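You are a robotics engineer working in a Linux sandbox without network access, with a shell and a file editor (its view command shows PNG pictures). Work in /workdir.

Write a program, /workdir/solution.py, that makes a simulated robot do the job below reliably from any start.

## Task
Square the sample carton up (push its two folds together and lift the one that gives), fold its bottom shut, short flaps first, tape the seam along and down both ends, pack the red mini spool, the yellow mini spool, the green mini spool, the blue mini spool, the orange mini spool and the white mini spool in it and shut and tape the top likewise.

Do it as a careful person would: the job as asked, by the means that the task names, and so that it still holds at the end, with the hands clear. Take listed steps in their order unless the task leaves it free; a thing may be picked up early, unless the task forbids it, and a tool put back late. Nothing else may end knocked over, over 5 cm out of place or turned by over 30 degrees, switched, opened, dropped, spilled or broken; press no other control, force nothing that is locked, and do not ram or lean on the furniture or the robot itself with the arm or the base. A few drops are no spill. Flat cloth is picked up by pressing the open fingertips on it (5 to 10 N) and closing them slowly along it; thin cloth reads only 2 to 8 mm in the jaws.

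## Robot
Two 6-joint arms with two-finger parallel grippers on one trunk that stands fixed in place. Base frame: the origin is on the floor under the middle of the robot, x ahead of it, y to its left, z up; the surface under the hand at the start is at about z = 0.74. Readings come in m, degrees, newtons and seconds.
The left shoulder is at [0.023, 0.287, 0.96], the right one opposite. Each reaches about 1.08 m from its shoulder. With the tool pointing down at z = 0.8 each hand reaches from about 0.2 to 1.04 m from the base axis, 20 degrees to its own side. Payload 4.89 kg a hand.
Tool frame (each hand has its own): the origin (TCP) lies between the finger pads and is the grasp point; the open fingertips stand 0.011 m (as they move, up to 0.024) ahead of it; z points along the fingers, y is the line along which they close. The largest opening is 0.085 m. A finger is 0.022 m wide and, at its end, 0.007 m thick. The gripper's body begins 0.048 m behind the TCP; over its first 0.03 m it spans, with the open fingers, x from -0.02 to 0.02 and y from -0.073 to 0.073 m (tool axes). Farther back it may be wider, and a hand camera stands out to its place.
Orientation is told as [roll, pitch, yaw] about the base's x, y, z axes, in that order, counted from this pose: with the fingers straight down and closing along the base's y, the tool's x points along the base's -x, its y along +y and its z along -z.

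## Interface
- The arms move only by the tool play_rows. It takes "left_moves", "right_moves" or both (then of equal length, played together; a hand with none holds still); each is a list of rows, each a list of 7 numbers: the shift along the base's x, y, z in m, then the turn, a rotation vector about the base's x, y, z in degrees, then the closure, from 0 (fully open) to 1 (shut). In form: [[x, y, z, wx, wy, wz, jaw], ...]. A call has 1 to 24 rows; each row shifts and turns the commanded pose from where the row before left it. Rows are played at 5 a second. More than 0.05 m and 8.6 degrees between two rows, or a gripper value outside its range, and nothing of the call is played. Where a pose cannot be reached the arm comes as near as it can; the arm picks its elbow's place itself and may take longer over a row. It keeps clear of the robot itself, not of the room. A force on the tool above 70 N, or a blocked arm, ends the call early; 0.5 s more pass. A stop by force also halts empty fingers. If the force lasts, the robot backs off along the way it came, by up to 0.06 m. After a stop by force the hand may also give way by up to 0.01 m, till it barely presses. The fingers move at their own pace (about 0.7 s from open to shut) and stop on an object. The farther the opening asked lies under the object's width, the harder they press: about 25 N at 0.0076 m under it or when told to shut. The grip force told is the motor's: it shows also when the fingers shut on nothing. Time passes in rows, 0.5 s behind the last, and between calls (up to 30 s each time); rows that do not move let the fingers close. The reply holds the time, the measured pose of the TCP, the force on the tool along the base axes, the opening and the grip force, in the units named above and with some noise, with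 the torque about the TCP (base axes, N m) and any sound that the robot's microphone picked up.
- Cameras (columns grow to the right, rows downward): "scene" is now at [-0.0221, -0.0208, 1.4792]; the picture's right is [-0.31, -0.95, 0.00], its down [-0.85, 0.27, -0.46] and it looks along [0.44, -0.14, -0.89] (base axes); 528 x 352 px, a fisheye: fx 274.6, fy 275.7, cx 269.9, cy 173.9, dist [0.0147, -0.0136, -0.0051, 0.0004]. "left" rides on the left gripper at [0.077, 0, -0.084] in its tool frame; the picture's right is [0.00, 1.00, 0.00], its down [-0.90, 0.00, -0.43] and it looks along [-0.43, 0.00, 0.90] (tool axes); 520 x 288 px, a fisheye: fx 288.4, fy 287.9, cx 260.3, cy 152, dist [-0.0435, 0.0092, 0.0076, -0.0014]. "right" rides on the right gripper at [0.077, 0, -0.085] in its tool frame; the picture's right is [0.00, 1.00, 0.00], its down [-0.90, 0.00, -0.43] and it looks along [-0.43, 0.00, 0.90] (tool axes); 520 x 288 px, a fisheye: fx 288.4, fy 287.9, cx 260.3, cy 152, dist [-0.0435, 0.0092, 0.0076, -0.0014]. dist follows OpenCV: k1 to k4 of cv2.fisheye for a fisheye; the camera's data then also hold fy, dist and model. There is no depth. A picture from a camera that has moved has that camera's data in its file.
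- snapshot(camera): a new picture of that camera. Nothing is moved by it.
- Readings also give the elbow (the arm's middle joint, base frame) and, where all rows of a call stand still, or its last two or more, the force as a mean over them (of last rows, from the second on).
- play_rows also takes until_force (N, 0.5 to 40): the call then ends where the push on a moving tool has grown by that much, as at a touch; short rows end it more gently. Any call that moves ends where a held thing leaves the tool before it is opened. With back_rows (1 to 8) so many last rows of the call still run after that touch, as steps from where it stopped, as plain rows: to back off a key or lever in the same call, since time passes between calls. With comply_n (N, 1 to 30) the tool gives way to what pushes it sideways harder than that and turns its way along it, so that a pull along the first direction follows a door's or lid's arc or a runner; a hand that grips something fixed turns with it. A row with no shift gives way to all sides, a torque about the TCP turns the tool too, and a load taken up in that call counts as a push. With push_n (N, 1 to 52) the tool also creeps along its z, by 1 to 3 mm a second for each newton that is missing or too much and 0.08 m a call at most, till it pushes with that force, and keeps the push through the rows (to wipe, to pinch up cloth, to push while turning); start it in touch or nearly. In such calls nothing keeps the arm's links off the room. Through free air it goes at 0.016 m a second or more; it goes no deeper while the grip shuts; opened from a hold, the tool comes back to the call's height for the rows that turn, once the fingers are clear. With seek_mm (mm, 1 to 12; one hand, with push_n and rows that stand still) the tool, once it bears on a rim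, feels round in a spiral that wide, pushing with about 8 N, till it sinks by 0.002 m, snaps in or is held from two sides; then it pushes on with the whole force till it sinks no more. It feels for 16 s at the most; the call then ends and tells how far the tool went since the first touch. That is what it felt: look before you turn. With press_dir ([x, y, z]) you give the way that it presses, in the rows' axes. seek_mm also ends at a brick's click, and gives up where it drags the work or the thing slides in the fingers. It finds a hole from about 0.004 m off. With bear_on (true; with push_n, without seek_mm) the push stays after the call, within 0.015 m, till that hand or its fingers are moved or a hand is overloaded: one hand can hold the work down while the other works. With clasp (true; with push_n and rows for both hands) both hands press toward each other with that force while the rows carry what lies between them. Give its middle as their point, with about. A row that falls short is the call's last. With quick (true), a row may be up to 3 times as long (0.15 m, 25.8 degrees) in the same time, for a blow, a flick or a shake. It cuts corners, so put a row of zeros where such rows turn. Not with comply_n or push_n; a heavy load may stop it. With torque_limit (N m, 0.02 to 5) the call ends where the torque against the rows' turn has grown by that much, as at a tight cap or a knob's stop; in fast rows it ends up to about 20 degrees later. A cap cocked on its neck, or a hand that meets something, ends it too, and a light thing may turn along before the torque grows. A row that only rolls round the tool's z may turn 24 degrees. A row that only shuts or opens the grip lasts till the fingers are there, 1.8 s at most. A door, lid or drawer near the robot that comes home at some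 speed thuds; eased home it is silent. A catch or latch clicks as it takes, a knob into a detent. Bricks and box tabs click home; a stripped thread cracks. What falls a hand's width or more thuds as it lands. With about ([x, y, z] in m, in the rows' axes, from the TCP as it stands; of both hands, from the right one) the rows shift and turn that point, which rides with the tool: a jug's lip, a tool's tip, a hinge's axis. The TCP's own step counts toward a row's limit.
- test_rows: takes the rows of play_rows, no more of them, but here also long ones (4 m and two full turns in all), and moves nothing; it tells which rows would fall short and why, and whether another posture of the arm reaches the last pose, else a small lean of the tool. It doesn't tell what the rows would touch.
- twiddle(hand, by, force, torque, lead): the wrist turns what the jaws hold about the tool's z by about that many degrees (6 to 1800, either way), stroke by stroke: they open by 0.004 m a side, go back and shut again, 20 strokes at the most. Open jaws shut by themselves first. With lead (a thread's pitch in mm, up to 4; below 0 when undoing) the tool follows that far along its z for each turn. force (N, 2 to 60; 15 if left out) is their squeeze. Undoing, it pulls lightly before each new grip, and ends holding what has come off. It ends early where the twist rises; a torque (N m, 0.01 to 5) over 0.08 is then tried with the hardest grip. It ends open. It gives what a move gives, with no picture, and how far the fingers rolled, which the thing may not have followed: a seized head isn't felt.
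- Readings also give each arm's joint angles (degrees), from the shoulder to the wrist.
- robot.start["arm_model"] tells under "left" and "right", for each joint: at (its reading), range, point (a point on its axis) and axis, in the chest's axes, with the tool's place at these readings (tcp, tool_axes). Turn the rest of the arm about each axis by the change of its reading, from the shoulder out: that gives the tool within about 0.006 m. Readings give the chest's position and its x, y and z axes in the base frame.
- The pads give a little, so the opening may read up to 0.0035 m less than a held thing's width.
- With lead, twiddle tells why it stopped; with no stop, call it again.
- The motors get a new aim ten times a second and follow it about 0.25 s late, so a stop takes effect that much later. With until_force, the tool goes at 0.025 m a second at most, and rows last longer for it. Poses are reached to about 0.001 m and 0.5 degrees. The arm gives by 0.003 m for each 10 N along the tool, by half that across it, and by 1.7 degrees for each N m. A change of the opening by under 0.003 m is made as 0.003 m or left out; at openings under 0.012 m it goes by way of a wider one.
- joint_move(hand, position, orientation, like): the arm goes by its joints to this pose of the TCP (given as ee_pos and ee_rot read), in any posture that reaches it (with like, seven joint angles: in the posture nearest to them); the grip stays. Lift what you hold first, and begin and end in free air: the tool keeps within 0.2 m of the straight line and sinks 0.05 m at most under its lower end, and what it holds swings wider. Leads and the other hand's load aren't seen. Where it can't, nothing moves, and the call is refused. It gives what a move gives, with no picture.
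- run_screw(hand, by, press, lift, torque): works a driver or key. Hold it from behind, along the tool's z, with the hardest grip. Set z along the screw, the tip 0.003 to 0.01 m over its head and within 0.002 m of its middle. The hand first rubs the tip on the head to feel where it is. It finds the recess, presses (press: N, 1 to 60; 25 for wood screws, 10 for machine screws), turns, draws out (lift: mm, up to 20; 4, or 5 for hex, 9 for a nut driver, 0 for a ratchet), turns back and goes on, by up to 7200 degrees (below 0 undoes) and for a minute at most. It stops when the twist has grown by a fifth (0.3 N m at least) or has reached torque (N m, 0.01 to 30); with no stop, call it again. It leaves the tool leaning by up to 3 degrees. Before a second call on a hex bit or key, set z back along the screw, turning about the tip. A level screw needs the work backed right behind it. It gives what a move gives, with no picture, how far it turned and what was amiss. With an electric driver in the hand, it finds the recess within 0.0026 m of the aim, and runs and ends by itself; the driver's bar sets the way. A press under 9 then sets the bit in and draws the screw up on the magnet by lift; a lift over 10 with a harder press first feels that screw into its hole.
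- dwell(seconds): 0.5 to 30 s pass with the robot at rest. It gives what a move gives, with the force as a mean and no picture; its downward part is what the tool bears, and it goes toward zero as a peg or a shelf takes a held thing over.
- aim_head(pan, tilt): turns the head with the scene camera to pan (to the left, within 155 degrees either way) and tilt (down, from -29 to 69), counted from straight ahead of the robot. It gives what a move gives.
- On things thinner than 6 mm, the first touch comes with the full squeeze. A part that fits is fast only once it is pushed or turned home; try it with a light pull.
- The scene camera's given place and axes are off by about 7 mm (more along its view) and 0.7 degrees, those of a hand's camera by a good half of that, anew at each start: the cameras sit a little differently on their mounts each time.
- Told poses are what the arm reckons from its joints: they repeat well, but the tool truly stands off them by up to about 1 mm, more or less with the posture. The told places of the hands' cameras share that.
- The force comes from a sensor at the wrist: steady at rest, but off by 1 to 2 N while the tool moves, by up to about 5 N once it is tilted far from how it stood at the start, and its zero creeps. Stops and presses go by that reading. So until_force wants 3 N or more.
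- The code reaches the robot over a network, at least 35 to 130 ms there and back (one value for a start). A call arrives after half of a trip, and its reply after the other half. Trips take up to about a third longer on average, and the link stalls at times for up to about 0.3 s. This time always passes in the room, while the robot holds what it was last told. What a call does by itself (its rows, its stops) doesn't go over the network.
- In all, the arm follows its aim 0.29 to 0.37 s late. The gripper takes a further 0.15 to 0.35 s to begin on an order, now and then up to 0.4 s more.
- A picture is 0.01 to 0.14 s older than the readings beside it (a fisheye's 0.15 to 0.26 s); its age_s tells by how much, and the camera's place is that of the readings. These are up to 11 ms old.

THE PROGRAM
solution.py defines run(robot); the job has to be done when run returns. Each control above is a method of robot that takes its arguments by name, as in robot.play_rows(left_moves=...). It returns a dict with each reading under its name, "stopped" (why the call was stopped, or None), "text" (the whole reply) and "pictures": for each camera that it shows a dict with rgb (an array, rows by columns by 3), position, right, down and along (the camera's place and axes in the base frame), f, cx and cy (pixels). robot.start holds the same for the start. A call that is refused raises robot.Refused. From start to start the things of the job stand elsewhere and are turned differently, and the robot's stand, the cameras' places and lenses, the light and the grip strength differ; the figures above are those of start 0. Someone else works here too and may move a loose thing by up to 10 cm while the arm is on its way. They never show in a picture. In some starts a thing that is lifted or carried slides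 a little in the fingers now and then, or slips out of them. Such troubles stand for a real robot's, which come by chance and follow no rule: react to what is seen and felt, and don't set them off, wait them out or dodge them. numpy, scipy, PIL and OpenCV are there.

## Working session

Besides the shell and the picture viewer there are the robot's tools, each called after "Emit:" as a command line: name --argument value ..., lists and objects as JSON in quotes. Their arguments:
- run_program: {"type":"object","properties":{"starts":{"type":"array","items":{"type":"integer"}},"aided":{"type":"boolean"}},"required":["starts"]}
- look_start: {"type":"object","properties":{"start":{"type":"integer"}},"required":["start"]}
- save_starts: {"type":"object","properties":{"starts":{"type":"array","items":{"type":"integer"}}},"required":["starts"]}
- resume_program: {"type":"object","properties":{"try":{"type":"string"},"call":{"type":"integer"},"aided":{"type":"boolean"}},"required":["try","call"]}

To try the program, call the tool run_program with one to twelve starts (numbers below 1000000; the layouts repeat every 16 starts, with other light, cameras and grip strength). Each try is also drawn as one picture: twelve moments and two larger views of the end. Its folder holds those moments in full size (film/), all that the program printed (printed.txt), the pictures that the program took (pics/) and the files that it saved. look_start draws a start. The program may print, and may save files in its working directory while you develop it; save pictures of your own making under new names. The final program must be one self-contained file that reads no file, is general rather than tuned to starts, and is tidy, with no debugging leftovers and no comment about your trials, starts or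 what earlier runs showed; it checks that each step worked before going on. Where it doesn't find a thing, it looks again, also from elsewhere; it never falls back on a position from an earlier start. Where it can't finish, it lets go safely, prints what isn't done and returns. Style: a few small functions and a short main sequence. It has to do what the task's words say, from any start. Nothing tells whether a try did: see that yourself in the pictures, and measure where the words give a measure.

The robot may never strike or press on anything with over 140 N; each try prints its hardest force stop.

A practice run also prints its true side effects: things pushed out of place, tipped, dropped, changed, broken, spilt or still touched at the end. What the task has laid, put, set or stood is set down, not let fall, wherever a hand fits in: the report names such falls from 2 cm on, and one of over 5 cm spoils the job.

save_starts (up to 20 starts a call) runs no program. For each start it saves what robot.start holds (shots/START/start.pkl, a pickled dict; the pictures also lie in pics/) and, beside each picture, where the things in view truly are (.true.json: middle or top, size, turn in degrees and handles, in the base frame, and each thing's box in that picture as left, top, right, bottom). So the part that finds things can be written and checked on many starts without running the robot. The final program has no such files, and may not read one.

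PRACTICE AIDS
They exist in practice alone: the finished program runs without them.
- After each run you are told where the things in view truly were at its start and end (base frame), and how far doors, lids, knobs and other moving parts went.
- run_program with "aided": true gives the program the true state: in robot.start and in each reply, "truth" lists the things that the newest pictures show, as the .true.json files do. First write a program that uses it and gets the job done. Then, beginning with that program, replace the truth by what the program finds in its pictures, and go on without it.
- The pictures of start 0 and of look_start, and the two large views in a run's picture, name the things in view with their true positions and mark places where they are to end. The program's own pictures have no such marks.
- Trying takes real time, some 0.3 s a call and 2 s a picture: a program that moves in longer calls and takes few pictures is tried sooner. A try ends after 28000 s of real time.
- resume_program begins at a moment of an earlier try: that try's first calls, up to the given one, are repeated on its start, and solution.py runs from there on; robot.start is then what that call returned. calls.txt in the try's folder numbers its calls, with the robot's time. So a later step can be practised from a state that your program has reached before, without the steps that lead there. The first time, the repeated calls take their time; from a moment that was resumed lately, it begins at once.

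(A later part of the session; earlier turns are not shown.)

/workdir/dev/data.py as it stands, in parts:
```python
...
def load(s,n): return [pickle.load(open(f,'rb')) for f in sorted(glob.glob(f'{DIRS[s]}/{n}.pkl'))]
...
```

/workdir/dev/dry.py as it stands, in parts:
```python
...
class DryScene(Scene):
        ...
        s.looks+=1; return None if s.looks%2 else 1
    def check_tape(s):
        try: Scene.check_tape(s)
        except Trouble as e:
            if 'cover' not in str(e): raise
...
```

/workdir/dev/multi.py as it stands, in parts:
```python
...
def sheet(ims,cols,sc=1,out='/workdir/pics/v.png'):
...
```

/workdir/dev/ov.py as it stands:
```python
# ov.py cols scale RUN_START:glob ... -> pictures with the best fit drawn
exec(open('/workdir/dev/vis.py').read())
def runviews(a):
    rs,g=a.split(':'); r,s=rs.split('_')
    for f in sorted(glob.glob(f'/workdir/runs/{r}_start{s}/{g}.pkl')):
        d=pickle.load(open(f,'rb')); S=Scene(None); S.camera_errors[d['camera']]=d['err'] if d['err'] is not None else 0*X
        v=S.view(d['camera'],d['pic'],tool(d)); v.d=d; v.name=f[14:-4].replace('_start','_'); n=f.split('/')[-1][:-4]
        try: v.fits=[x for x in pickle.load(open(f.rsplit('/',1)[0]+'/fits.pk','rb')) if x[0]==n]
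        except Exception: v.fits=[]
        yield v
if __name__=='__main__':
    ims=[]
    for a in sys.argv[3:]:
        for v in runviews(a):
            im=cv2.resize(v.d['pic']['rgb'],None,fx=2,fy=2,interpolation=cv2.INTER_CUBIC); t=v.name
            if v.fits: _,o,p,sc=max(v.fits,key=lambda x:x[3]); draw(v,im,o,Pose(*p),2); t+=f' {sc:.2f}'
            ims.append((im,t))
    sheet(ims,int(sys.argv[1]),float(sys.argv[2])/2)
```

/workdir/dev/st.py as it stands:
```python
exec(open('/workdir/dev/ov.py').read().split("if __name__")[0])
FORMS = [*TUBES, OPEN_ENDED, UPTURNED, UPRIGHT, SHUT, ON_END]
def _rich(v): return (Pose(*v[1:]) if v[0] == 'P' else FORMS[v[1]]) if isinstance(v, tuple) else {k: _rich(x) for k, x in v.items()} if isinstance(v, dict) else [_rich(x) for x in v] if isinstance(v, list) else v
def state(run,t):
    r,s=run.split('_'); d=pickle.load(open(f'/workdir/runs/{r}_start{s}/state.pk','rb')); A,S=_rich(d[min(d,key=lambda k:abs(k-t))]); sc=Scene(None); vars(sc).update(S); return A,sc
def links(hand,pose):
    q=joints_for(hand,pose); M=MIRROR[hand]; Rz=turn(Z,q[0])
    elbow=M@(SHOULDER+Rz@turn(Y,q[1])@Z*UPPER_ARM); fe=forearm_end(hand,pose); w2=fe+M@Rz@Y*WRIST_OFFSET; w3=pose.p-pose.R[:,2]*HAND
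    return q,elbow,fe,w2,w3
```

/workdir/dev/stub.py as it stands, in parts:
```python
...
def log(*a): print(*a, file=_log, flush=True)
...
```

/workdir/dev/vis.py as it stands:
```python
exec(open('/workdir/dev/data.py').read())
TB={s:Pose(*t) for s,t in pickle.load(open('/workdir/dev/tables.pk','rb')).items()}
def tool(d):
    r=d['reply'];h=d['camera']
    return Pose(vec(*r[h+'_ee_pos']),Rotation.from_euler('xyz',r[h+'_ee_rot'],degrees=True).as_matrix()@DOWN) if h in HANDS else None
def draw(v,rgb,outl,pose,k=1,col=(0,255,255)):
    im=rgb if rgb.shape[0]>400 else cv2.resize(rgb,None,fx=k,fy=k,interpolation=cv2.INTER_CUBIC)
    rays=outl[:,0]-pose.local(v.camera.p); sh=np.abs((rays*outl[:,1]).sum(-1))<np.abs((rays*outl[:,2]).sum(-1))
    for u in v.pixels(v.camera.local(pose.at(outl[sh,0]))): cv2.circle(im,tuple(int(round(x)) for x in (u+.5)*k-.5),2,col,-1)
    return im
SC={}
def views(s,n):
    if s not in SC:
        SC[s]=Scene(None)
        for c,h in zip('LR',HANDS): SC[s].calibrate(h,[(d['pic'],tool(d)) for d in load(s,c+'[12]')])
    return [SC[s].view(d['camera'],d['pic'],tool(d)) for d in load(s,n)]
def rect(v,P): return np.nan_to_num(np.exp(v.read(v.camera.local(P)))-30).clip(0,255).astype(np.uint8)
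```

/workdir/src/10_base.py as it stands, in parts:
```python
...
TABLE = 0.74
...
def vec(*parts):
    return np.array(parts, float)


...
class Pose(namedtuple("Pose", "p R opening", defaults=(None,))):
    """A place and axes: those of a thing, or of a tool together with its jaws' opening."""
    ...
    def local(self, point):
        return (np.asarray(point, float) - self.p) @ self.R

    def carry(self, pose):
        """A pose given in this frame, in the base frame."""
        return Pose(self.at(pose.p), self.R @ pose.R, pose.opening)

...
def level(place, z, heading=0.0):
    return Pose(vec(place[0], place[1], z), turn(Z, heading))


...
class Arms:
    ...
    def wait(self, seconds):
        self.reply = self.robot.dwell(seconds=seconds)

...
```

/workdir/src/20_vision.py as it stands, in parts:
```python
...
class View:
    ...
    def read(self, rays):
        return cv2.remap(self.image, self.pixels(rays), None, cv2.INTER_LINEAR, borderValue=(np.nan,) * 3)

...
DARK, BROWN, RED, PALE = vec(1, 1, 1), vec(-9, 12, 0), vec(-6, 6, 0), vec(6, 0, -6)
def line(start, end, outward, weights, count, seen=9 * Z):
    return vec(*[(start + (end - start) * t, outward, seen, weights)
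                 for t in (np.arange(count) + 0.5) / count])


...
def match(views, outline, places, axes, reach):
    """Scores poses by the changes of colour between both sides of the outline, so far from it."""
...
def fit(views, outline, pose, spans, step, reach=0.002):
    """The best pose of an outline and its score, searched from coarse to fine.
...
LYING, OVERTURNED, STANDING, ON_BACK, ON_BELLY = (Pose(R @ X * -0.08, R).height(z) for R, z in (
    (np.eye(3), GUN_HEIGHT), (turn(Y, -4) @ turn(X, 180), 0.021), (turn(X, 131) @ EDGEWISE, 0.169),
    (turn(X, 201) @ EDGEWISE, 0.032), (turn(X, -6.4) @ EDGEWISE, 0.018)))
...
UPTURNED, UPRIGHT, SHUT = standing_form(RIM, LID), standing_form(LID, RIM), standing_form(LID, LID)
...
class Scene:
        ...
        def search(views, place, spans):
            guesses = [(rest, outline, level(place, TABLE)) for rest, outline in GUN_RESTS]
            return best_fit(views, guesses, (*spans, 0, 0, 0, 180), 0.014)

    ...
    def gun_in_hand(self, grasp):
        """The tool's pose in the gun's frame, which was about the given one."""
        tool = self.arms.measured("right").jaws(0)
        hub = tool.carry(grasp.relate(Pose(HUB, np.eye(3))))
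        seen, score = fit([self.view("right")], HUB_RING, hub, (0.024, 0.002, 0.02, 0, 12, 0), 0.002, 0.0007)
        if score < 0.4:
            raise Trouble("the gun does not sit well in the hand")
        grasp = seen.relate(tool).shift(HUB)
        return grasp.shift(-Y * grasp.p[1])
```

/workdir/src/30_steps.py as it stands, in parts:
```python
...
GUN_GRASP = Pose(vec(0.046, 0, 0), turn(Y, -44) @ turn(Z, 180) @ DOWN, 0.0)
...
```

```bash
cd /workdir && awk '/^384.9/{f=1} f' runs/060_start140/log.txt | grep -v "^    fit .*s0.[012]" | grep -v "draw_gun_.pr\|fetch_gun.sh" | head -42 | cut -c1-130; python3 dev/ov.py 3 0.95 '060_140:p019*' '060_140:p022*' '060_140:p025*' '060_145:p018*' '060_145:p020*' '060_145:p022*'
```

```text
399.1 draw_gun_.sh r[886 -585 855] e[0 0 -1] F[-1 0 0] o0 
400.1 draw_gun_.sh r[886 -585 914] e[0 0 -1] F[-1 0 -1] o0 
406.9 look_at.st r[716 -539 1195] e[-1 0 0] F[0 -1 0] o85 
  # p024_find_gun 
    fit  [ 1.0093 -0.5434  0.74  ] h142.0 d[161  -4   0][  0.   0. 142.] s0.53
    fit  [ 0.668 -0.928  0.74 ] h-173.5 d[-180 -389    0][  -0.    -0.  -173.5] s0.37
431.0 look_at.st r[893 -490 1093] e[-1 0 0] F[0 0 -1] o85 
  # p025_find_gun 
434.8 look_at.st r[867 -609 1080] e[0 1 0] F[0 0 -1] o85 
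  # p026_find_gun 
    fit  [ 1.0132 -0.5434  0.74  ] h141.7 d[4 0 0][  0.    0.  141.7] s0.46
451.0 draw_gun_.tr r[983 -492 842] e[0 -1 1] F[-1 0 0] o0 
475.8 draw_gun_.sh r[843 -564 824] e[3 -2 15] F[4 1 24] o0 
476.8 draw_gun_.sh r[840 -563 869] e[0 -1 0] F[-1 0 -1] o0 
483.9 look_at.st r[716 -540 1196] e[-1 -1 1] F[0 0 -1] o85 
  # p027_find_gun 
    fit  [ 0.8662 -0.6169  0.74  ] h142.3 d[ 18 -77   0][  0.    0.  142.3] s0.32
    fit  [ 0.6671 -0.9267  0.74  ] h-173.7 d[-181 -387    0][  -0.    -0.  -173.7] s0.37
508.2 look_at.st r[580 -887 1102] e[-1 -1 -1] F[0 0 0] o85 
  # p028_find_gun 
510.9 look_at.st r[580 -967 1102] e[0 0 0] F[-1 0 0] o85 
  # p029_find_gun 
527.2 look_at.st r[820 -471 1166] e[0 0 0] F[0 0 0] o85 
  # p030_find_gun 
    fit  [ 0.8702 -0.619   0.74  ] h141.5 d[-158 -149    0][  0.    0.  141.5] s0.35
551.0 look_at.st r[783 -578 1102] e[0 0 0] F[0 0 0] o85 
  # p031_find_gun 
553.8 look_at.st r[783 -659 1102] e[0 1 0] F[0 1 0] o85 
  # p032_find_gun 
    fit  [ 0.8715 -0.6194  0.74  ] h142.1 d[1 0 0][  0.    0.  142.1] s0.42
569.3 fetch_gun.tr r[948 -680 845] e[0 -1 1] F[-1 0 0] o70 
571.2 grip_hand. r[949 -680 768] e[0 0 -1] F[-1 1 0] o70 
573.1 grip_hand.gr r[949 -680 768] e[0 0 -1] F[0 0 0] o22 
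578.6 fetch_gun. r[867 -656 1059] e[0 0 -1] F[0 0 -4] o22 
581.7 fetch_gun.tr r[772 -650 1060] e[0 0 0] F[0 0 -5] o22 
584.2 fetch_gun. r[772 -650 1061] e[0 0 1] F[-2 0 -5] o22 
618.6 fetch_gun. r[652 -649 775] e[0 1 1] F[-1 0 -4] o22 
  ! thud 619.9
619.9 fetch_gun.re r[652 -649 774] e[0 1 0] F[-1 0 0] o60  thud
625.6 look_at.st r[716 -539 1196] e[0 0 0] F[-1 0 0] o85 
  # p033_find_gun 
    fit  [ 0.6676 -0.9289  0.74  ] h-173.7 d[-181 -389    0][  -0.    -0.  -173.7] s0.36
```

View /workdir/pics/v.png

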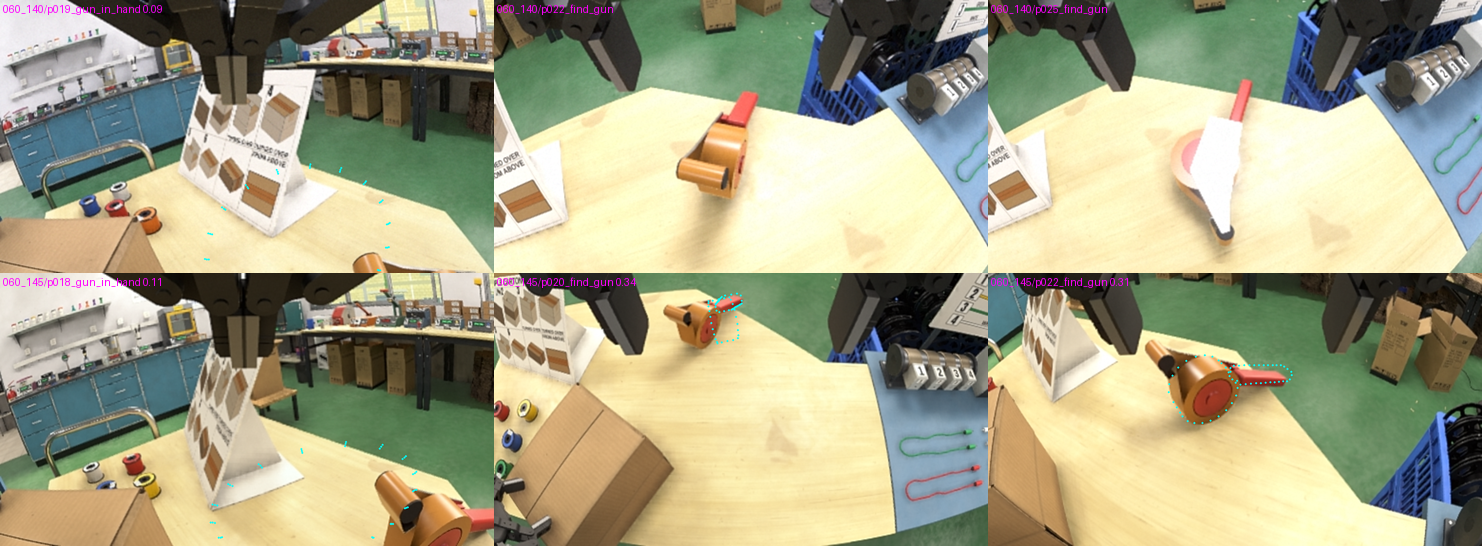

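```bash
cd /workdir && cat > dev/gs.py <<'EOF'
# gun slips: where they happened and how the gun came to rest
exec(open('/workdir/dev/st.py').read())
names=['lying','over','stand','back','belly']
for d in sorted(sum((glob.glob(f'/workdir/runs/{r}_*') for r in sys.argv[1:]),[])):
    L=open(d+'/log.txt').read().split('\n'); F=pickle.load(open(d+'/fits.pk','rb')); run=d[-12:].replace('start','')
    for i,l in enumerate(L):
        if '!!' in l and ('right hand lost' in l or 'sit well' in l):
            t=float(l.split()[1]); _,s=state(run,t); prev=[x for x in L[:i] if re.match(r'\d',x) and ' r[' in x][-1]; step=[x for x in L[:i] if x.startswith('##')][-1]
            o=[]
            for x in L[i:]:
                if 'take_gun.sh' in x: break
                m=re.search(r'# (p\d+_find_gun)',x)
                if m:
                    f=[y for y in F if y[0]==m[1]]; n=f'p{int(m[1][1:4])-1:03d}_find_gun'
                    if f and any(n in y for y in L) and not any(y[0]==n for y in F):
                        k=int(np.argmax([y[3] for y in f])); P=Pose(*f[k][2]); o.append(f'{names[k]}({P.p[0]:.2f},{P.p[1]:.2f},{P.heading:.0f})s{f[k][3]:.2f}')
            print(run,step[3:].split()[-2],' '.join(prev.split()[1:5]),f'edge{s.table.p[:2].round(2)}',*o[:4])
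EOF
python3 dev/gs.py 052 053 054 055 060; awk '/^584.2/{f=1} /^619.9/{f=0} f' runs/060_start140/log.txt | awk '{printf "%s %s %s %s | ", $5,$9,$10,$11}'
```

```text
052_103 top tape_seam. r[942 -246 977] edge[0.63 0.33] lying(0.82,-0.60,5)s0.52
052_107 top set_down.tr r[795 -605 924] edge[0.63 0.33] over(0.92,-0.79,30)s0.48 lying(0.83,-0.68,-12)s0.57
052_108 bottom tape_seam.tr r[741 -658 838] edge[0.58 0.33] lying(0.75,-0.69,-9)s0.56
053_108 bottom tape_seam.tr r[844 -627 961] edge[0.58 0.33] back(0.85,-0.48,83)s0.43 stand(0.74,-0.63,19)s0.51
053_116 bottom tape_seam.tr r[759 -614 919] edge[0.48 0.33] lying(0.87,-0.57,120)s0.52 lying(0.73,-0.64,1)s0.56
053_116 top tape_seam.tr r[681 -604 851] edge[0.48 0.33] lying(0.74,-0.65,41)s0.55 lying(0.72,-0.64,-1)s0.57
053_117 bottom tape_seam. r[882 -301 1059] edge[0.48 0.43] lying(0.73,-0.61,12)s0.51
054_126 top tape_seam. r[929 -260 975] edge[0.63 0.38] lying(0.93,-0.14,-130)s0.54 lying(0.93,-0.14,-129)s0.54 lying(0.93,-0.14,-129)s0.53
054_128 bottom tape_seam.tr r[899 -627 968] edge[0.63 0.23] lying(0.88,-0.43,177)s0.54 lying(0.82,-0.65,-1)s0.55
055_126 top take_gun.sh r[766 -587 818] edge[0.63 0.38] lying(0.80,-0.59,0)s0.57
055_126 top tape_seam. r[930 -246 975] edge[0.63 0.38] lying(0.83,-0.56,5)s0.58
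055_126 top take_gun.sh r[796 -560 819] edge[0.63 0.38] lying(0.83,-0.56,7)s0.57
060_139 top tape_seam. r[928 -305 976] edge[0.63 0.33] back(0.94,-0.28,96)s0.43 stand(0.72,-1.02,-30)s0.21 back(0.97,-0.27,103)s0.39 over(0.95,-0.37,175)s0.48
060_139 top fetch_gun. r[893 -295 1056] edge[0.63 0.33] stand(0.72,-1.02,-30)s0.21 back(0.97,-0.27,103)s0.39 over(0.95,-0.37,175)s0.48 lying(0.81,-0.65,0)s0.54
060_140 bottom tape_seam. r[902 -393 1061] edge[0.58 0.33] back(1.06,-0.51,50)s0.46 over(1.01,-0.54,142)s0.46 stand(0.85,-0.76,-50)s0.22 over(0.87,-0.62,142)s0.42
060_145 bottom tape_seam. r[954 -347 1062] edge[0.63 0.38] back(1.18,-0.43,57)s0.31 back(1.17,-0.44,42)s0.36 back(1.16,-0.43,33)s0.42 back(1.16,-0.43,31)s0.42
060_146 room take_gun.sh r[726 -637 819] edge[0.58 0.33] lying(0.76,-0.63,9)s0.55
1061] F[-2 0 -5] | 1053] F[-2 0 -4] | 1047] F[-2 0 -4] | 1040] F[-2 0 -4] | 1032] F[-2 0 -5] | 1025] F[-2 0 -4] | 1019] F[-2 0 -5] | 1012] F[-2 0 -4] | 1004] F[-2 0 -4] | 998] F[-2 0 -4] | 990] F[-1 0 -4] | 984] F[-2 0 -4] | 977] F[-2 0 -5] | 969] F[-2 0 -5] | 962] F[-2 -1 -4] | 955] F[-2 0 -4] | 949] F[-2 -1 -4] | 941] F[-2 0 -4] | 934] F[-3 0 -4] | 928] F[-3 0 -4] | 920] F[-2 0 -5] | 914] F[-2 0 -4] | 906] F[-2 0 -4] | 899] F[-2 0 -4] | 893] F[-2 0 -4] | 885] F[-2 0 -4] | 878] F[-2 0 -4] | 872] F[-2 0 -4] | 865] F[-2 0 -4] | 857] F[-2 0 -4] | 851] F[-2 0 -4] | 843] F[-2 0 -4] | 837] F[-2 0 -4] | 829] F[-2 0 -5] | 822] F[-3 0 -5] | 816] F[-3 0 0] | 775] F[-1 0 -4] |     | 
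```

```bash
cd /workdir
grep -B9 -A1 "no tape came" runs/060_start142/log.txt | cut -c1-150; python3 dev/lw.py 060 | cut -c1-200
```

```text
    fit  [ 0.9616 -0.3246  0.972 ] h158.7 d[ 1 -2  2][ 0. -1.  0.] s0.54
279.6 tape_seam. r[940 -280 1031] e[0 0 1] F[0 0 -4] o22 
280.5 tape_seam.pr r[938 -280 1030] e[0 -1 0] F[-1 0 -4] o22 
282.5 tape_seam.pr r[935 -278 1030] e[1 -1 0] F[0 0 -4] o22 
284.5 tape_seam.pr r[933 -276 1030] e[1 0 0] F[0 0 -4] o22 
286.5 tape_seam.pr r[930 -275 1031] e[1 -1 1] F[1 -1 -4] o22 
288.5 tape_seam.pr r[928 -275 1030] e[1 -2 0] F[3 -2 -4] o22 
290.5 tape_seam.pr r[926 -274 1031] e[2 -2 1] F[4 -3 -4] o22 
302.6 lay. r[878 -249 1132] e[-1 -2 6] F[0 -1 9] o22 
  !! 302.6 Trouble('no tape came off the roll')
311.8 set_down.tr r[785 -559 813] e[0 2 -6] F[-1 0 -4] o22 
--
    fit  [ 0.9565 -0.3319  0.9721] h159.0 d[ 0 -2  1][-0.  -1.5  0. ] s0.55
396.8 tape_seam. r[936 -288 1031] e[0 0 1] F[0 0 -4] o22 
397.8 tape_seam.pr r[934 -286 1031] e[0 0 1] F[-1 0 -4] o22 
399.7 tape_seam.pr r[932 -285 1030] e[0 0 0] F[-1 0 -4] o22 
401.7 tape_seam.pr r[929 -283 1031] e[0 0 0] F[-1 0 -4] o22 
403.7 tape_seam.pr r[926 -282 1031] e[0 0 0] F[0 -1 -5] o22 
405.7 tape_seam.pr r[924 -281 1031] e[1 0 0] F[1 -2 -4] o22 
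407.7 tape_seam.pr r[922 -280 1031] e[1 -1 1] F[4 -2 -4] o22 
419.8 lay. r[874 -255 1132] e[-2 -1 6] F[1 0 7] o22 
  !! 419.8 Trouble('no tape came off the roll')
428.8 set_down.tr r[786 -561 813] e[0 0 -6] F[-1 0 -4] o22 
135 bot  1,-5 -0,-4 <1 -1 -1 0> 1,-4 ....-4,-4 -2,8rrr -1,7rr <0 -1 0 -0> -2,4rrrrr <0 0 1 -0> -0,-3 .7,-4 10,-3rr 1,-4s  [0.43 0.42 0.43] [0.52 0.53 0.54]
135 top  1,-5 0,-4 <1 -1 0 0> -1,-5 ....-5,-4r -1,8rsrrr -2,7rr <0 -1 0 -0> -2,4rrrrrr <0 0 0 0> 2,-4 .7,-4 8,-3rrsrr 0,-5s  [0.42 0.41 0.39] [0.51 0.51 0.5 ]
136 bot  4,-2 4,-2 <-1 0 -1 0> 3,-2 ...0,-2 2,9rrr 2,10rr <0 1 0 -0> 2,6rrrrr <0 1 0 -0> 7,-1 .12,-1 12,0rr 4,-2s  [0.4 0.39 0.4 ] [0.51 0.52 0.51]
136 top  4,-3 5,-3 <2 1 -11 6> 4,-3 ......-1,-2r 2,8rsrrr 2,7rr <0 1 0 -0> 2,5rrrrr <0 1 0 0> 3,-2 ..13,-2 13,-2rrsrr 4,-3s  [0.34 0.35 0.3 ] [0.47 0.46 0.48]
137 bot  1,-5 1,-5 <0 0 0 0> 1,-5 .....-4,-4 0,6rrr 0,6rr <0 0 0 -0> 0,2rrrrrr <0 1 0 -0> 3,-6r 7,-6 9,-5rr 2,-6s  [0.4 0.39 0.38] [0.5 0.5 0.45]
137 top  1,-5 1,-5 <1 0 1 -0> 0,-4 .....-4,-5r -1,8rsrrr 0,7rr <0 0 0 0> 0,2rrrrr <1 1 -1 0> 3,-6 .8,-6 10,-6rrsrr 1,-6s  [0.5 0.53 0.49] [0.43 0.45 0.47]
138 bot  1,-5 -1,-5 <0 -1 1 -0> -1,-5 ...-4,-5 -1,8rrr -1,7rr <0 -1 0 -0> -1,3rrrrr <-1 0 1 -1> 0,-4 .7,-4 9,-3rr 1,-5s  [0.38 0.36 0.37] [0.5 0.49 0.52]
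138 top  1,-5 0,-5 <0 -1 1 -1> -1,-5 ......-6,-5r -1,6rsrrr -1,5rr <0 0 0 1> -1,2rrrrrr <0 0 0 -1> 0,-5 ..8,-4 8,-4rrsrr 0,-4s  [0.42 0.4 0.38] [0.43 0.44 0.44]
139 bot  0,-3 0,-3 <1 1 -2 1> -1,-2 ..-4,-3 -1,6rrr -1,14 -1,13rr <0 1 0 -0> 1,4rrrrrr <0 2 0 -0> 3,-5 7,-6 8,-5r 2,-5s  [0.39 0.38 0.36] [0.54 0.53 0.54]
139 top  1,-4 0,0o0  
139 top   
139 top  0,-3 0,-3 <1 1 -3 1> 1,-3 ....-5,-4r 0,6rsrrr -0,11 -0,10rr <1 1 0 -0> 2,3rrrrrr <-1 2 1 0> 4,-6r 8,-6 8,-5rrsr 2,-5s  [0.38 0.36 0.37] [0.49 0.47 0.48]
140 bot  2,-5 -1,-1o24t <-16 0 16 -15>  
140 bot   
140 bot   
140 bot   
140 bot   
140 bot   
140 bot   
141 bot  -1,-4 -1,-5 <1 -1 0 0> -0,-4 ...-5,-4 -2,10rrr -3,10rr <0 1 0 0> -2,6rrrrr <-1 2 -1 -0> 2,-3r 6,-4 7,-3rr -0,-4s  [0.33 0.35 0.35] [0.49 0.49 0.49]
141 top  -0,-5 -0,-5 <2 -1 1 0> -1,-4 ....-6,-4r -2,9rsrrr -2,9rr <0 1 -1 -1> -1,6rrrrr <0 2 0 0> 0,-4r .6,-5 8,-4rrsrr -0,-5s  [0.43 0.41 0.39] [0.46 0.46 0.47]
142 bot  1,-4 0,-4 <1 -2 2 -1> 0,-4 .....-5,-4 -1,9  
142 bot  1,-4 0,-4 <0 -2 1 -2> 0,-4 .....-4,-4 -1,7  
142 bot  1,-5 1,-4 <1 -2 -1 0> 1,-4 .....-4,-4 -1,8rrr -1,6rr <-1 -1 1 -1> 0,2rrrrr <-2 0 2 -1> 4,-5r 6,-4 8,-4rr 0,-5s  [0.24 0.23 0.26] [0.52 0.55 0.54]
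142 top  1,-4 1,-5 <-1 -2 0 -1> 1,-4 .....-4,-4r 0,8rsrrr 1,7rr <-1 -2 1 -1> 1,2rrrrr <-1 0 2 -1> 4,-5r .10,-5 11,-5rrsrr 2,-6s  [0.18 0.22 0.22] [0.49 0.49 0.49]
143 bot  -1,-3 -1,-3 <0 0 -3 0> -1,-3 ..-5,-3 -2,9rrr -3,8rr <0 0 0 -0> -2,5rrrrr <-1 1 1 -0> 1,-4r 6,-3 8,-3rr -1,-4s  [0.37 0.36 0.34] [0.47 0.48 0.48]
143 top  -1,-4 -1,-3 <-1 0 -2 0> -1,-3 .....-6,-3r -1,8rsrrr -2,9rr <0 0 0 0> 0,5rrrrr <0 1 0 -0> 0,-4 .6,-3r 7,-3rrsrr 0,-4s  [0.42 0.4 0.38] [0.44 0.45 0.4 ]
144 bot  -1,-3 -1,-3 <1 0 0 0> -1,-3 ....-5,-2 -3,8rrr -3,9rr <0 0 0 -1> -3,5rrrrrr <-1 1 1 -1> 0,-3 .5,-3 6,-2rr -1,-3s  [0.44 0.42 0.43] [0.53 0.52 0.52]
144 top  -2,-3 -2,-3 <2 0 -2 1> -1,-3 ....-6,-2r -3,9rsrrr -3,8rr <-1 0 1 -1> -3,6rrrrrr <-1 1 1 -1> -2,-3 ..7,-2 8,-2rrsrr -1,-3s  [0.41 0.39 0.39] [0.48 0.49 0.45]
145 bot  -0,-4 -2,0o17 <-20 0 18 15>  
145 bot   
145 bot   
145 bot   
145 bot   
145 bot   
145 bot   
146 bot  -0,-2 -1,-2 <-1 0 -1 1> -2,-1 .....-5,-1 -2,10rrr -2,10rr <0 1 0 0> 1,6rrrrr <0 2 0 0> 5,-2r 8,-2 9,-1rr 1,-3s  [0.43 0.4 0.4 ] [0.49 0.5 0.5 ]
146 top  -1,-2 -1,-1 <11 1 -21 8> -2,-2 .....-5,-2 -2,7rsrrr -3,11 -2,10rr <0 1 0 -0> 0,5rrrrr <0 2 0 0> 1,-3 6,-3 8,-1rrsrr 1,-4s  [0.42 0.4 0.39] [0.46 0.47 0.47]
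```

```bash
cd /workdir && grep -n "fit\|^##" runs/060_start142/log.txt | awk '/##/ || /fit box/ || NR<6' | grep -v "s0.[012]" | cut -c1-130 | head -40; python3 dev/ov.py 2 1.4 '060_142:p01[56]*' '060_142:p02[6789]*'; ls runs/060_start142/p02*
```

```text
1:## find the things 0.0
11:    fit  [-0.0009 -0.0016  0.0074] h0.0 d[-1 -2  7][0. 0. 0.] s0.63
12:    fit  [ 0.0036 -0.0043  0.    ] h0.0 d[ 4 -4  0][0. 0. 0.] s0.65
13:    fit  [0.6278 0.3816 0.74  ] h-0.1 d[58 52  0][ 0.   0.  -0.1] s0.54
14:    fit 2 [ 0.8188 -0.1168  0.74  ] h-0.3 d[-48  22   0][ 0.   0.  -0.2] s0.57
16:## make room 8.2
40:## square the carton up 53.2
76:## stand it bottom up 141.6
108:    fit box [ 0.7343 -0.178   0.876 ] h7.8 d[-3 -1  0][ 0.   0.  -0.2] s0.51
113:## fold the bottom shut 177.3
115:    fit box [ 0.7343 -0.178   0.876 ] h7.8 d[0 0 0][0. 0. 0.] s0.51
127:    fit box [ 0.679  -0.2832  0.876 ] h1.6 d[-69 -97   0][ 0.   0.  -6.2] s0.33
132:    fit box [ 0.7571 -0.1959  0.876 ] h55.5 d[ -4 -28   0][0.  0.  0.5] s0.40
151:## tape the bottom 239.1
154:    fit box [ 0.7553 -0.1818  0.876 ] h61.8 d[10 -5  0][0.  0.  7.4] s0.33
178:## tape the bottom 316.6
181:    fit box [ 0.7559 -0.1826  0.876 ] h60.0 d[ 0 -1  0][ 0.   0.  -1.8] s0.31
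221:## tape the bottom 433.3
224:    fit box [ 0.75   -0.1929  0.876 ] h53.7 d[-12   0   0][ 0.   0.  -6.3] s0.31
281:    fit box [ 0.7421 -0.1866  0.876 ] h54.7 d[ 0 10  0][0. 0. 1.] s0.52
290:## turn it upright 621.8
293:    fit box [ 0.7422 -0.1872  0.876 ] h54.7 d[0 0 0][0. 0. 0.] s0.52
303:    fit box [ 0.7314 -0.1758  0.8636] h8.1 d[-5  2  0][0.  0.  0.2] s0.56
312:    fit box [ 0.7439 -0.1891  0.8636] h7.3 d[ 10 -15   0][ 0.   0.  -0.8] s0.36
313:    fit box [ 0.7294 -0.1809  0.7928] h98.1 d[-3  8  0][0.  0.  0.2] s0.54
314:## pack the red spool 685.2
317:    fit box [ 0.7303 -0.1808  0.7928] h97.8 d[ 0 -1  0][ 0.   0.  -0.3] s0.54
326:    fit box [ 0.7352 -0.1159  0.7928] h53.8 d[-5 -2  0][ 0.   0.  -1.2] s0.53
344:    fit box [ 0.7346 -0.1176  0.7928] h54.2 d[-2  0  0][0.  0.  0.3] s0.48
346:## pack the yellow spool 734.3
348:    fit box [ 0.7346 -0.1176  0.7928] h54.3 d[0 0 0][0.  0.  0.2] s0.50
366:    fit box [ 0.732  -0.1189  0.7928] h54.3 d[-3  1  0][0. 0. 0.] s0.50
368:## pack the green spool 768.3
370:    fit box [ 0.7354 -0.1171  0.7928] h54.2 d[ 4 -2  0][ 0.   0.  -0.2] s0.49
388:    fit box [ 0.7347 -0.1166  0.7928] h54.0 d[0 1 0][ 0.   0.  -0.2] s0.49
390:## pack the blue spool 809.3
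392:    fit box [ 0.7345 -0.1169  0.7928] h54.2 d[0 0 0][0.  0.  0.2] s0.49
410:    fit box [ 0.7341 -0.1167  0.7928] h54.2 d[0 0 0][0. 0. 0.] s0.48
412:## pack the orange spool 846.8
414:    fit box [ 0.7341 -0.1167  0.7928] h54.2 d[0 0 0][0. 0. 0.] s0.49
runs/060_start142/p020_find_gun.pkl
runs/060_start142/p021_find_gun.pkl
runs/060_start142/p022_gun_under_hand.pkl
runs/060_start142/p023_gun_in_hand.pkl
runs/060_start142/p024_find_carton.pkl
runs/060_start142/p025_find_gun.pkl
runs/060_start142/p026_find_gun.pkl
runs/060_start142/p027_find_gun.pkl
runs/060_start142/p028_gun_under_hand.pkl
runs/060_start142/p029_gun_in_hand.pkl
```

View /workdir/pics/v.png

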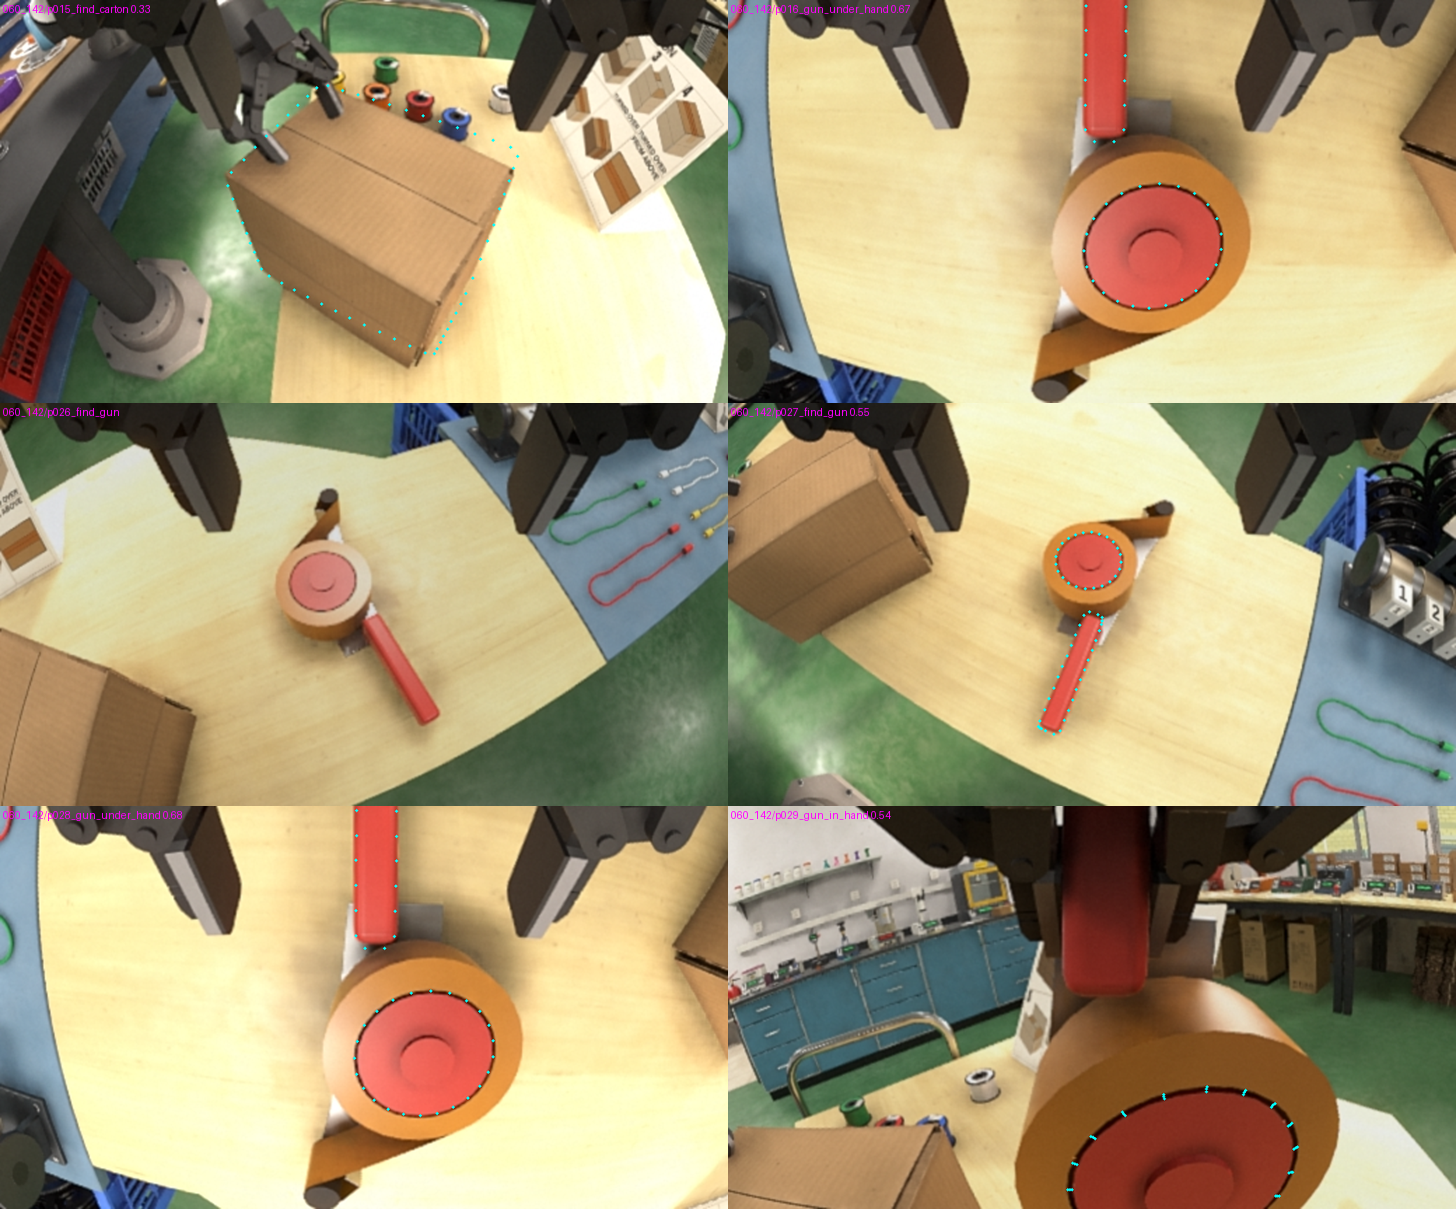

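```bash
cd /workdir
cat > /tmp/g1.py <<'EOF'
exec(open('/workdir/dev/st.py').read())
D=[]
for d in sorted(glob.glob('/workdir/runs/05[234]_*')+glob.glob('/workdir/runs/060_*')):
    run=d[-12:].replace('start',''); L=open(d+'/log.txt').read()
    for which,form in (('bottom',UPTURNED),('top',SHUT)):
        secs=[x for x in L.split('## ')[1:] if x.startswith('tape the '+which)]
        if not secs: continue
        pose=lambda m:level(vec(*m[0].split()),TABLE+form.height,float(m[1]))
        n=re.search(r'p\d+_find_carton',secs[0])[0]; m=re.findall(r'fit box \[(.*?)\] h(\S+).* s(\S+)',secs[0])[0]
        after=[x for x in secs if 'check_tape' in x]
        if not after: continue
        m2=re.findall(r'fit box \[(.*?)\] h(\S+).* s(\S+)',after[0])[-1]; _,s=state(run,float(secs[0].split()[3]))
        D.append((run,which,n,tuple(s.carton),tuple(pose(m)),float(m[2]),tuple(pose(m2)),float(m2[2]),re.findall(r'p\d+_find_carton',after[0])[-1]))
pickle.dump(D,open('/tmp/onlid.pk','wb'))
for which in ('bottom','top'):
    E=np.array([(*Pose(*x[6]).local(x[4][0])[:2]*1000,Pose(*x[4]).heading-Pose(*x[6]).heading,x[5],x[7],*Pose(*x[6]).local(x[3][0])[:2]*1000,Pose(*x[3]).heading-Pose(*x[6]).heading) for x in D if x[1]==which])
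    print(which,len(E)); print(np.percentile(E,[0,10,50,90,100],axis=0).round(2))
ims=[]
for x in [x for x in D if x[0] in('060_142','054_124','060_135')]:
    v=next(runviews(x[0]+':'+x[2])); form=UPTURNED if x[1]=='bottom' else SHUT
    im=cv2.resize(v.d['pic']['rgb'],None,fx=3,fy=3,interpolation=cv2.INTER_CUBIC); draw(v,im,form.outlines[0],Pose(*x[6]),3); ims.append((np.ascontiguousarray(im[120:850,420:1200]),v.name+f" age{v.d['pic'].get('age_s')}"))
sheet(ims,3,.62)
EOF
python3 /tmp/g1.py
```

```text
bottom 44
[[ -2.63 -11.3   -2.8    0.31   0.43  -8.94  -2.74  -2.97]
 [ -0.8   -6.49  -2.     0.33   0.45  -2.07   0.7   -1.24]
 [  2.06  -0.83  -0.75   0.36   0.5   -0.52   4.61  -0.65]
 [  4.46   4.28   0.4    0.41   0.53   1.04   7.48  -0.31]
 [ 11.55   6.55   7.1    0.42   0.54   3.65  10.1    0.  ]]
top 42
[[ -3.42 -10.57  -0.5    0.39   0.39  -1.71  -4.36  -0.83]
 [ -1.25  -8.4   -0.19   0.44   0.42  -0.4   -1.8   -0.47]
 [  2.64  -4.     0.2    0.47   0.46   1.35  -0.2   -0.13]
 [  3.94   0.8    0.69   0.5    0.5    3.19   1.77   0.36]
 [  4.89   2.66   1.2    0.54   0.51   4.08   4.39   0.53]]
```

View /workdir/pics/v.png

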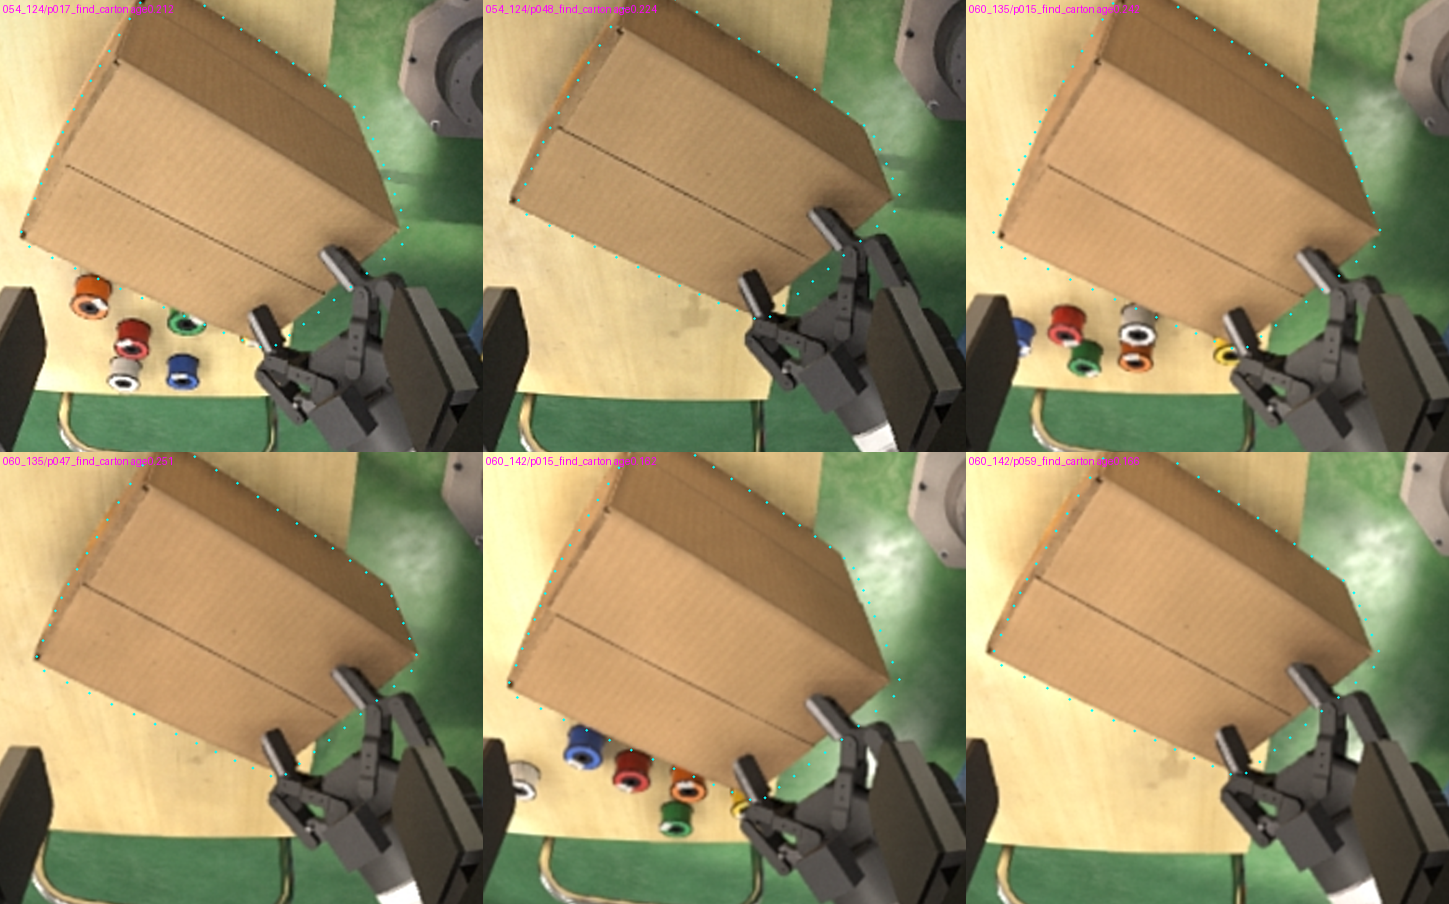

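```bash
cd /workdir && cat > /tmp/g2.py <<'EOF'
exec(open('/workdir/dev/st.py').read())
SEAM = np.concatenate([line(X * side * 0.0012 - Y * 0.11, X * side * 0.0012 + Y * 0.11, X * side, 3 * DARK, 30) for side in (1, -1)])
D=pickle.load(open('/tmp/onlid.pk','rb'))
for which in('bottom','top'):
    E=[]
    for x in D:
        if x[1]!=which: continue
        v=next(runviews(x[0]+':'+x[2])); T=Pose(*x[6]); B=Pose(*x[3])
        p,sc=fit([v],SEAM,Pose(*x[4]),(0.025,0,0,0,0,10),0.001,0.0012)
        _,off=fit([v],SEAM,Pose(*x[4]).carry(level((.042,0),0)),(0.015,0,0,0,0,8),0.001,0.0012)
        E.append((*T.local(p.p)[:2]*1000,p.heading-T.heading,B.local(p.p)[0]*1000,p.heading-B.heading,sc,off))
        if '142' in x[0]: print(np.round(E[-1],2))
    print(which); print(np.percentile(E,[0,10,50,90,100],axis=0).round(2))
EOF
python3 /tmp/g2.py; cat dev/sc.py | cut -c1-240; python3 dev/sc.py 060 | cut -c1-200
```

```text
[37.1  -4.82  2.12 35.61  2.44  0.05  0.37]
bottom
[[-21.64 -11.41 -12.36 -19.82 -11.08   0.01   0.25]
 [ 20.77  -6.6  -10.23  21.98  -9.54   0.02   0.3 ]
 [ 26.3   -1.02   8.44  26.91   8.88   0.02   0.37]
 [ 29.99   3.67   9.81  30.08  10.37   0.03   0.44]
 [ 37.1    5.79  10.3   35.61  10.97   0.05   0.46]]
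[25.32 -8.31  7.   22.25  7.14  0.03  0.41]
top
[[ 20.64 -10.48  -9.36  17.51  -9.03   0.02   0.29]
 [ 23.99  -8.52  -7.36  22.4   -7.     0.02   0.33]
 [ 27.27  -4.13   6.57  25.75   6.7    0.03   0.41]
 [ 29.36   0.76   7.67  28.35   7.52   0.04   0.5 ]
 [ 30.64   2.79  11.14  30.97  11.47   0.04   0.52]]
import re,sys,glob
for f in sorted(sum([glob.glob(f'/workdir/runs/{a}*/log.txt') for a in sys.argv[1:]],[])):
    o=f.split('runs/')[1][:-8].replace('_start','_')+' '
    secs=open(f).read().split('## ')
    o+=' '.join(re.findall(r' s0\.(\d+)',secs[1])[2:5])+' |'
    K={}
    for sec in secs[2:]:
        for m in re.finditer(r'# p\d+_(\w+).*\n((?:    fit.*\n)+)',sec):
            k=sec[:3]+sec[9:10] if m[1]=='find_carton' else m[1][:7]
            if k.startswith('pac'): k='pac'
            K.setdefault(k,[]).append(max(int(x) for x in re.findall(r' s-?0\.(\d+)',m[2])))
    print(o,' '.join(f'{k}{min(v)}' for k,v in sorted(K.items())))
060_135 48 56 53 | folb51 folt49 gun_in_60 gun_und66 pac45 spool_u48 sque36 stab34 tapb39 tapt47 turp51
060_136 63 57 64 | folb50 folt51 gun_in_62 gun_und65 pac48 spool_u59 sque38 stab38 tapb39 tapt48 turp51
060_137 60 57 64 | folb51 folt48 gun_in_55 gun_und64 pac42 spool_u7 sque40 stab39 tapb32 tapt44 turp49
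060_138 66 52 64 | folb47 folt47 gun_in_56 gun_und63 pac46 spool_u58 sque35 stab39 tapb38 tapt45 turp45
060_139 53 49 60 | find_gu21 folb48 folt43 gun_in_55 gun_und66 pac38 spool_u43 sque33 stab35 tapb34 tapt44 turp46
060_140 58 51 60 | find_gu16 folb49 gun_in_9 gun_und61 spool_u65 sque34 stab33 tapb36
060_141 57 51 67 | folb53 folt52 gun_in_62 gun_und70 pac50 spool_u54 sque38 stab41 tapb41 tapt48 turp53
060_142 54 57 63 | find_gu53 folb49 folt48 gun_in_53 gun_und66 pac48 spool_u39 sque35 stab35 tapb31 tapt46 turp52
060_143 59 52 62 | folb46 folt48 gun_in_61 gun_und63 pac46 spool_u62 sque38 stab38 tapb35 tapt39 turp48
060_144 54 50 59 | folb43 folt52 gun_in_61 gun_und67 pac43 spool_u43 sque34 stab34 tapb35 tapt44 turp50
060_145 53 46 65 | find_gu31 folb52 gun_in_11 gun_und65 spool_u34 sque42 stab41 tapb38
060_146 59 54 60 | find_gu49 folb52 folt50 gun_in_59 gun_und64 pac50 spool_u36 sque43 stab42 tapb41 tapt48 turp52
```

```bash
cd /workdir && sed -i 's/line(X \* side \* 0.0012 - Y \* 0.11, X \* side \* 0.0012 + Y \* 0.11,/line(vec(side * 0.0012, -0.11, LID), vec(side * 0.0012, 0.11, LID),/' /tmp/g2.py && python3 /tmp/g2.py
```

```text
[-1.11 -9.58 -0.04 -2.57  0.29  0.41  0.03]
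bottom
[[ -4.53 -11.3   -3.2   -3.5   -0.51   0.29   0.02]
 [ -2.33  -6.5   -0.6   -1.78  -0.02   0.35   0.03]
 [  0.39  -0.84  -0.32   0.9    0.34   0.41   0.03]
 [  2.86   4.37  -0.04   3.18   0.79   0.49   0.04]
 [  4.31   6.67   0.24   4.53   1.54   0.5    0.04]]
[-0.68 -8.31  0.13 -3.75  0.27  0.45  0.03]
top
[[ -4.17 -10.57  -0.2   -4.24  -0.03   0.35   0.03]
 [ -1.79  -8.4   -0.06  -3.16   0.07   0.37   0.03]
 [  1.63  -4.01   0.25   0.02   0.32   0.45   0.03]
 [  3.1    0.8    0.65   1.44   0.76   0.53   0.04]
 [  3.89   2.65   1.     3.72   0.83   0.56   0.05]]
```

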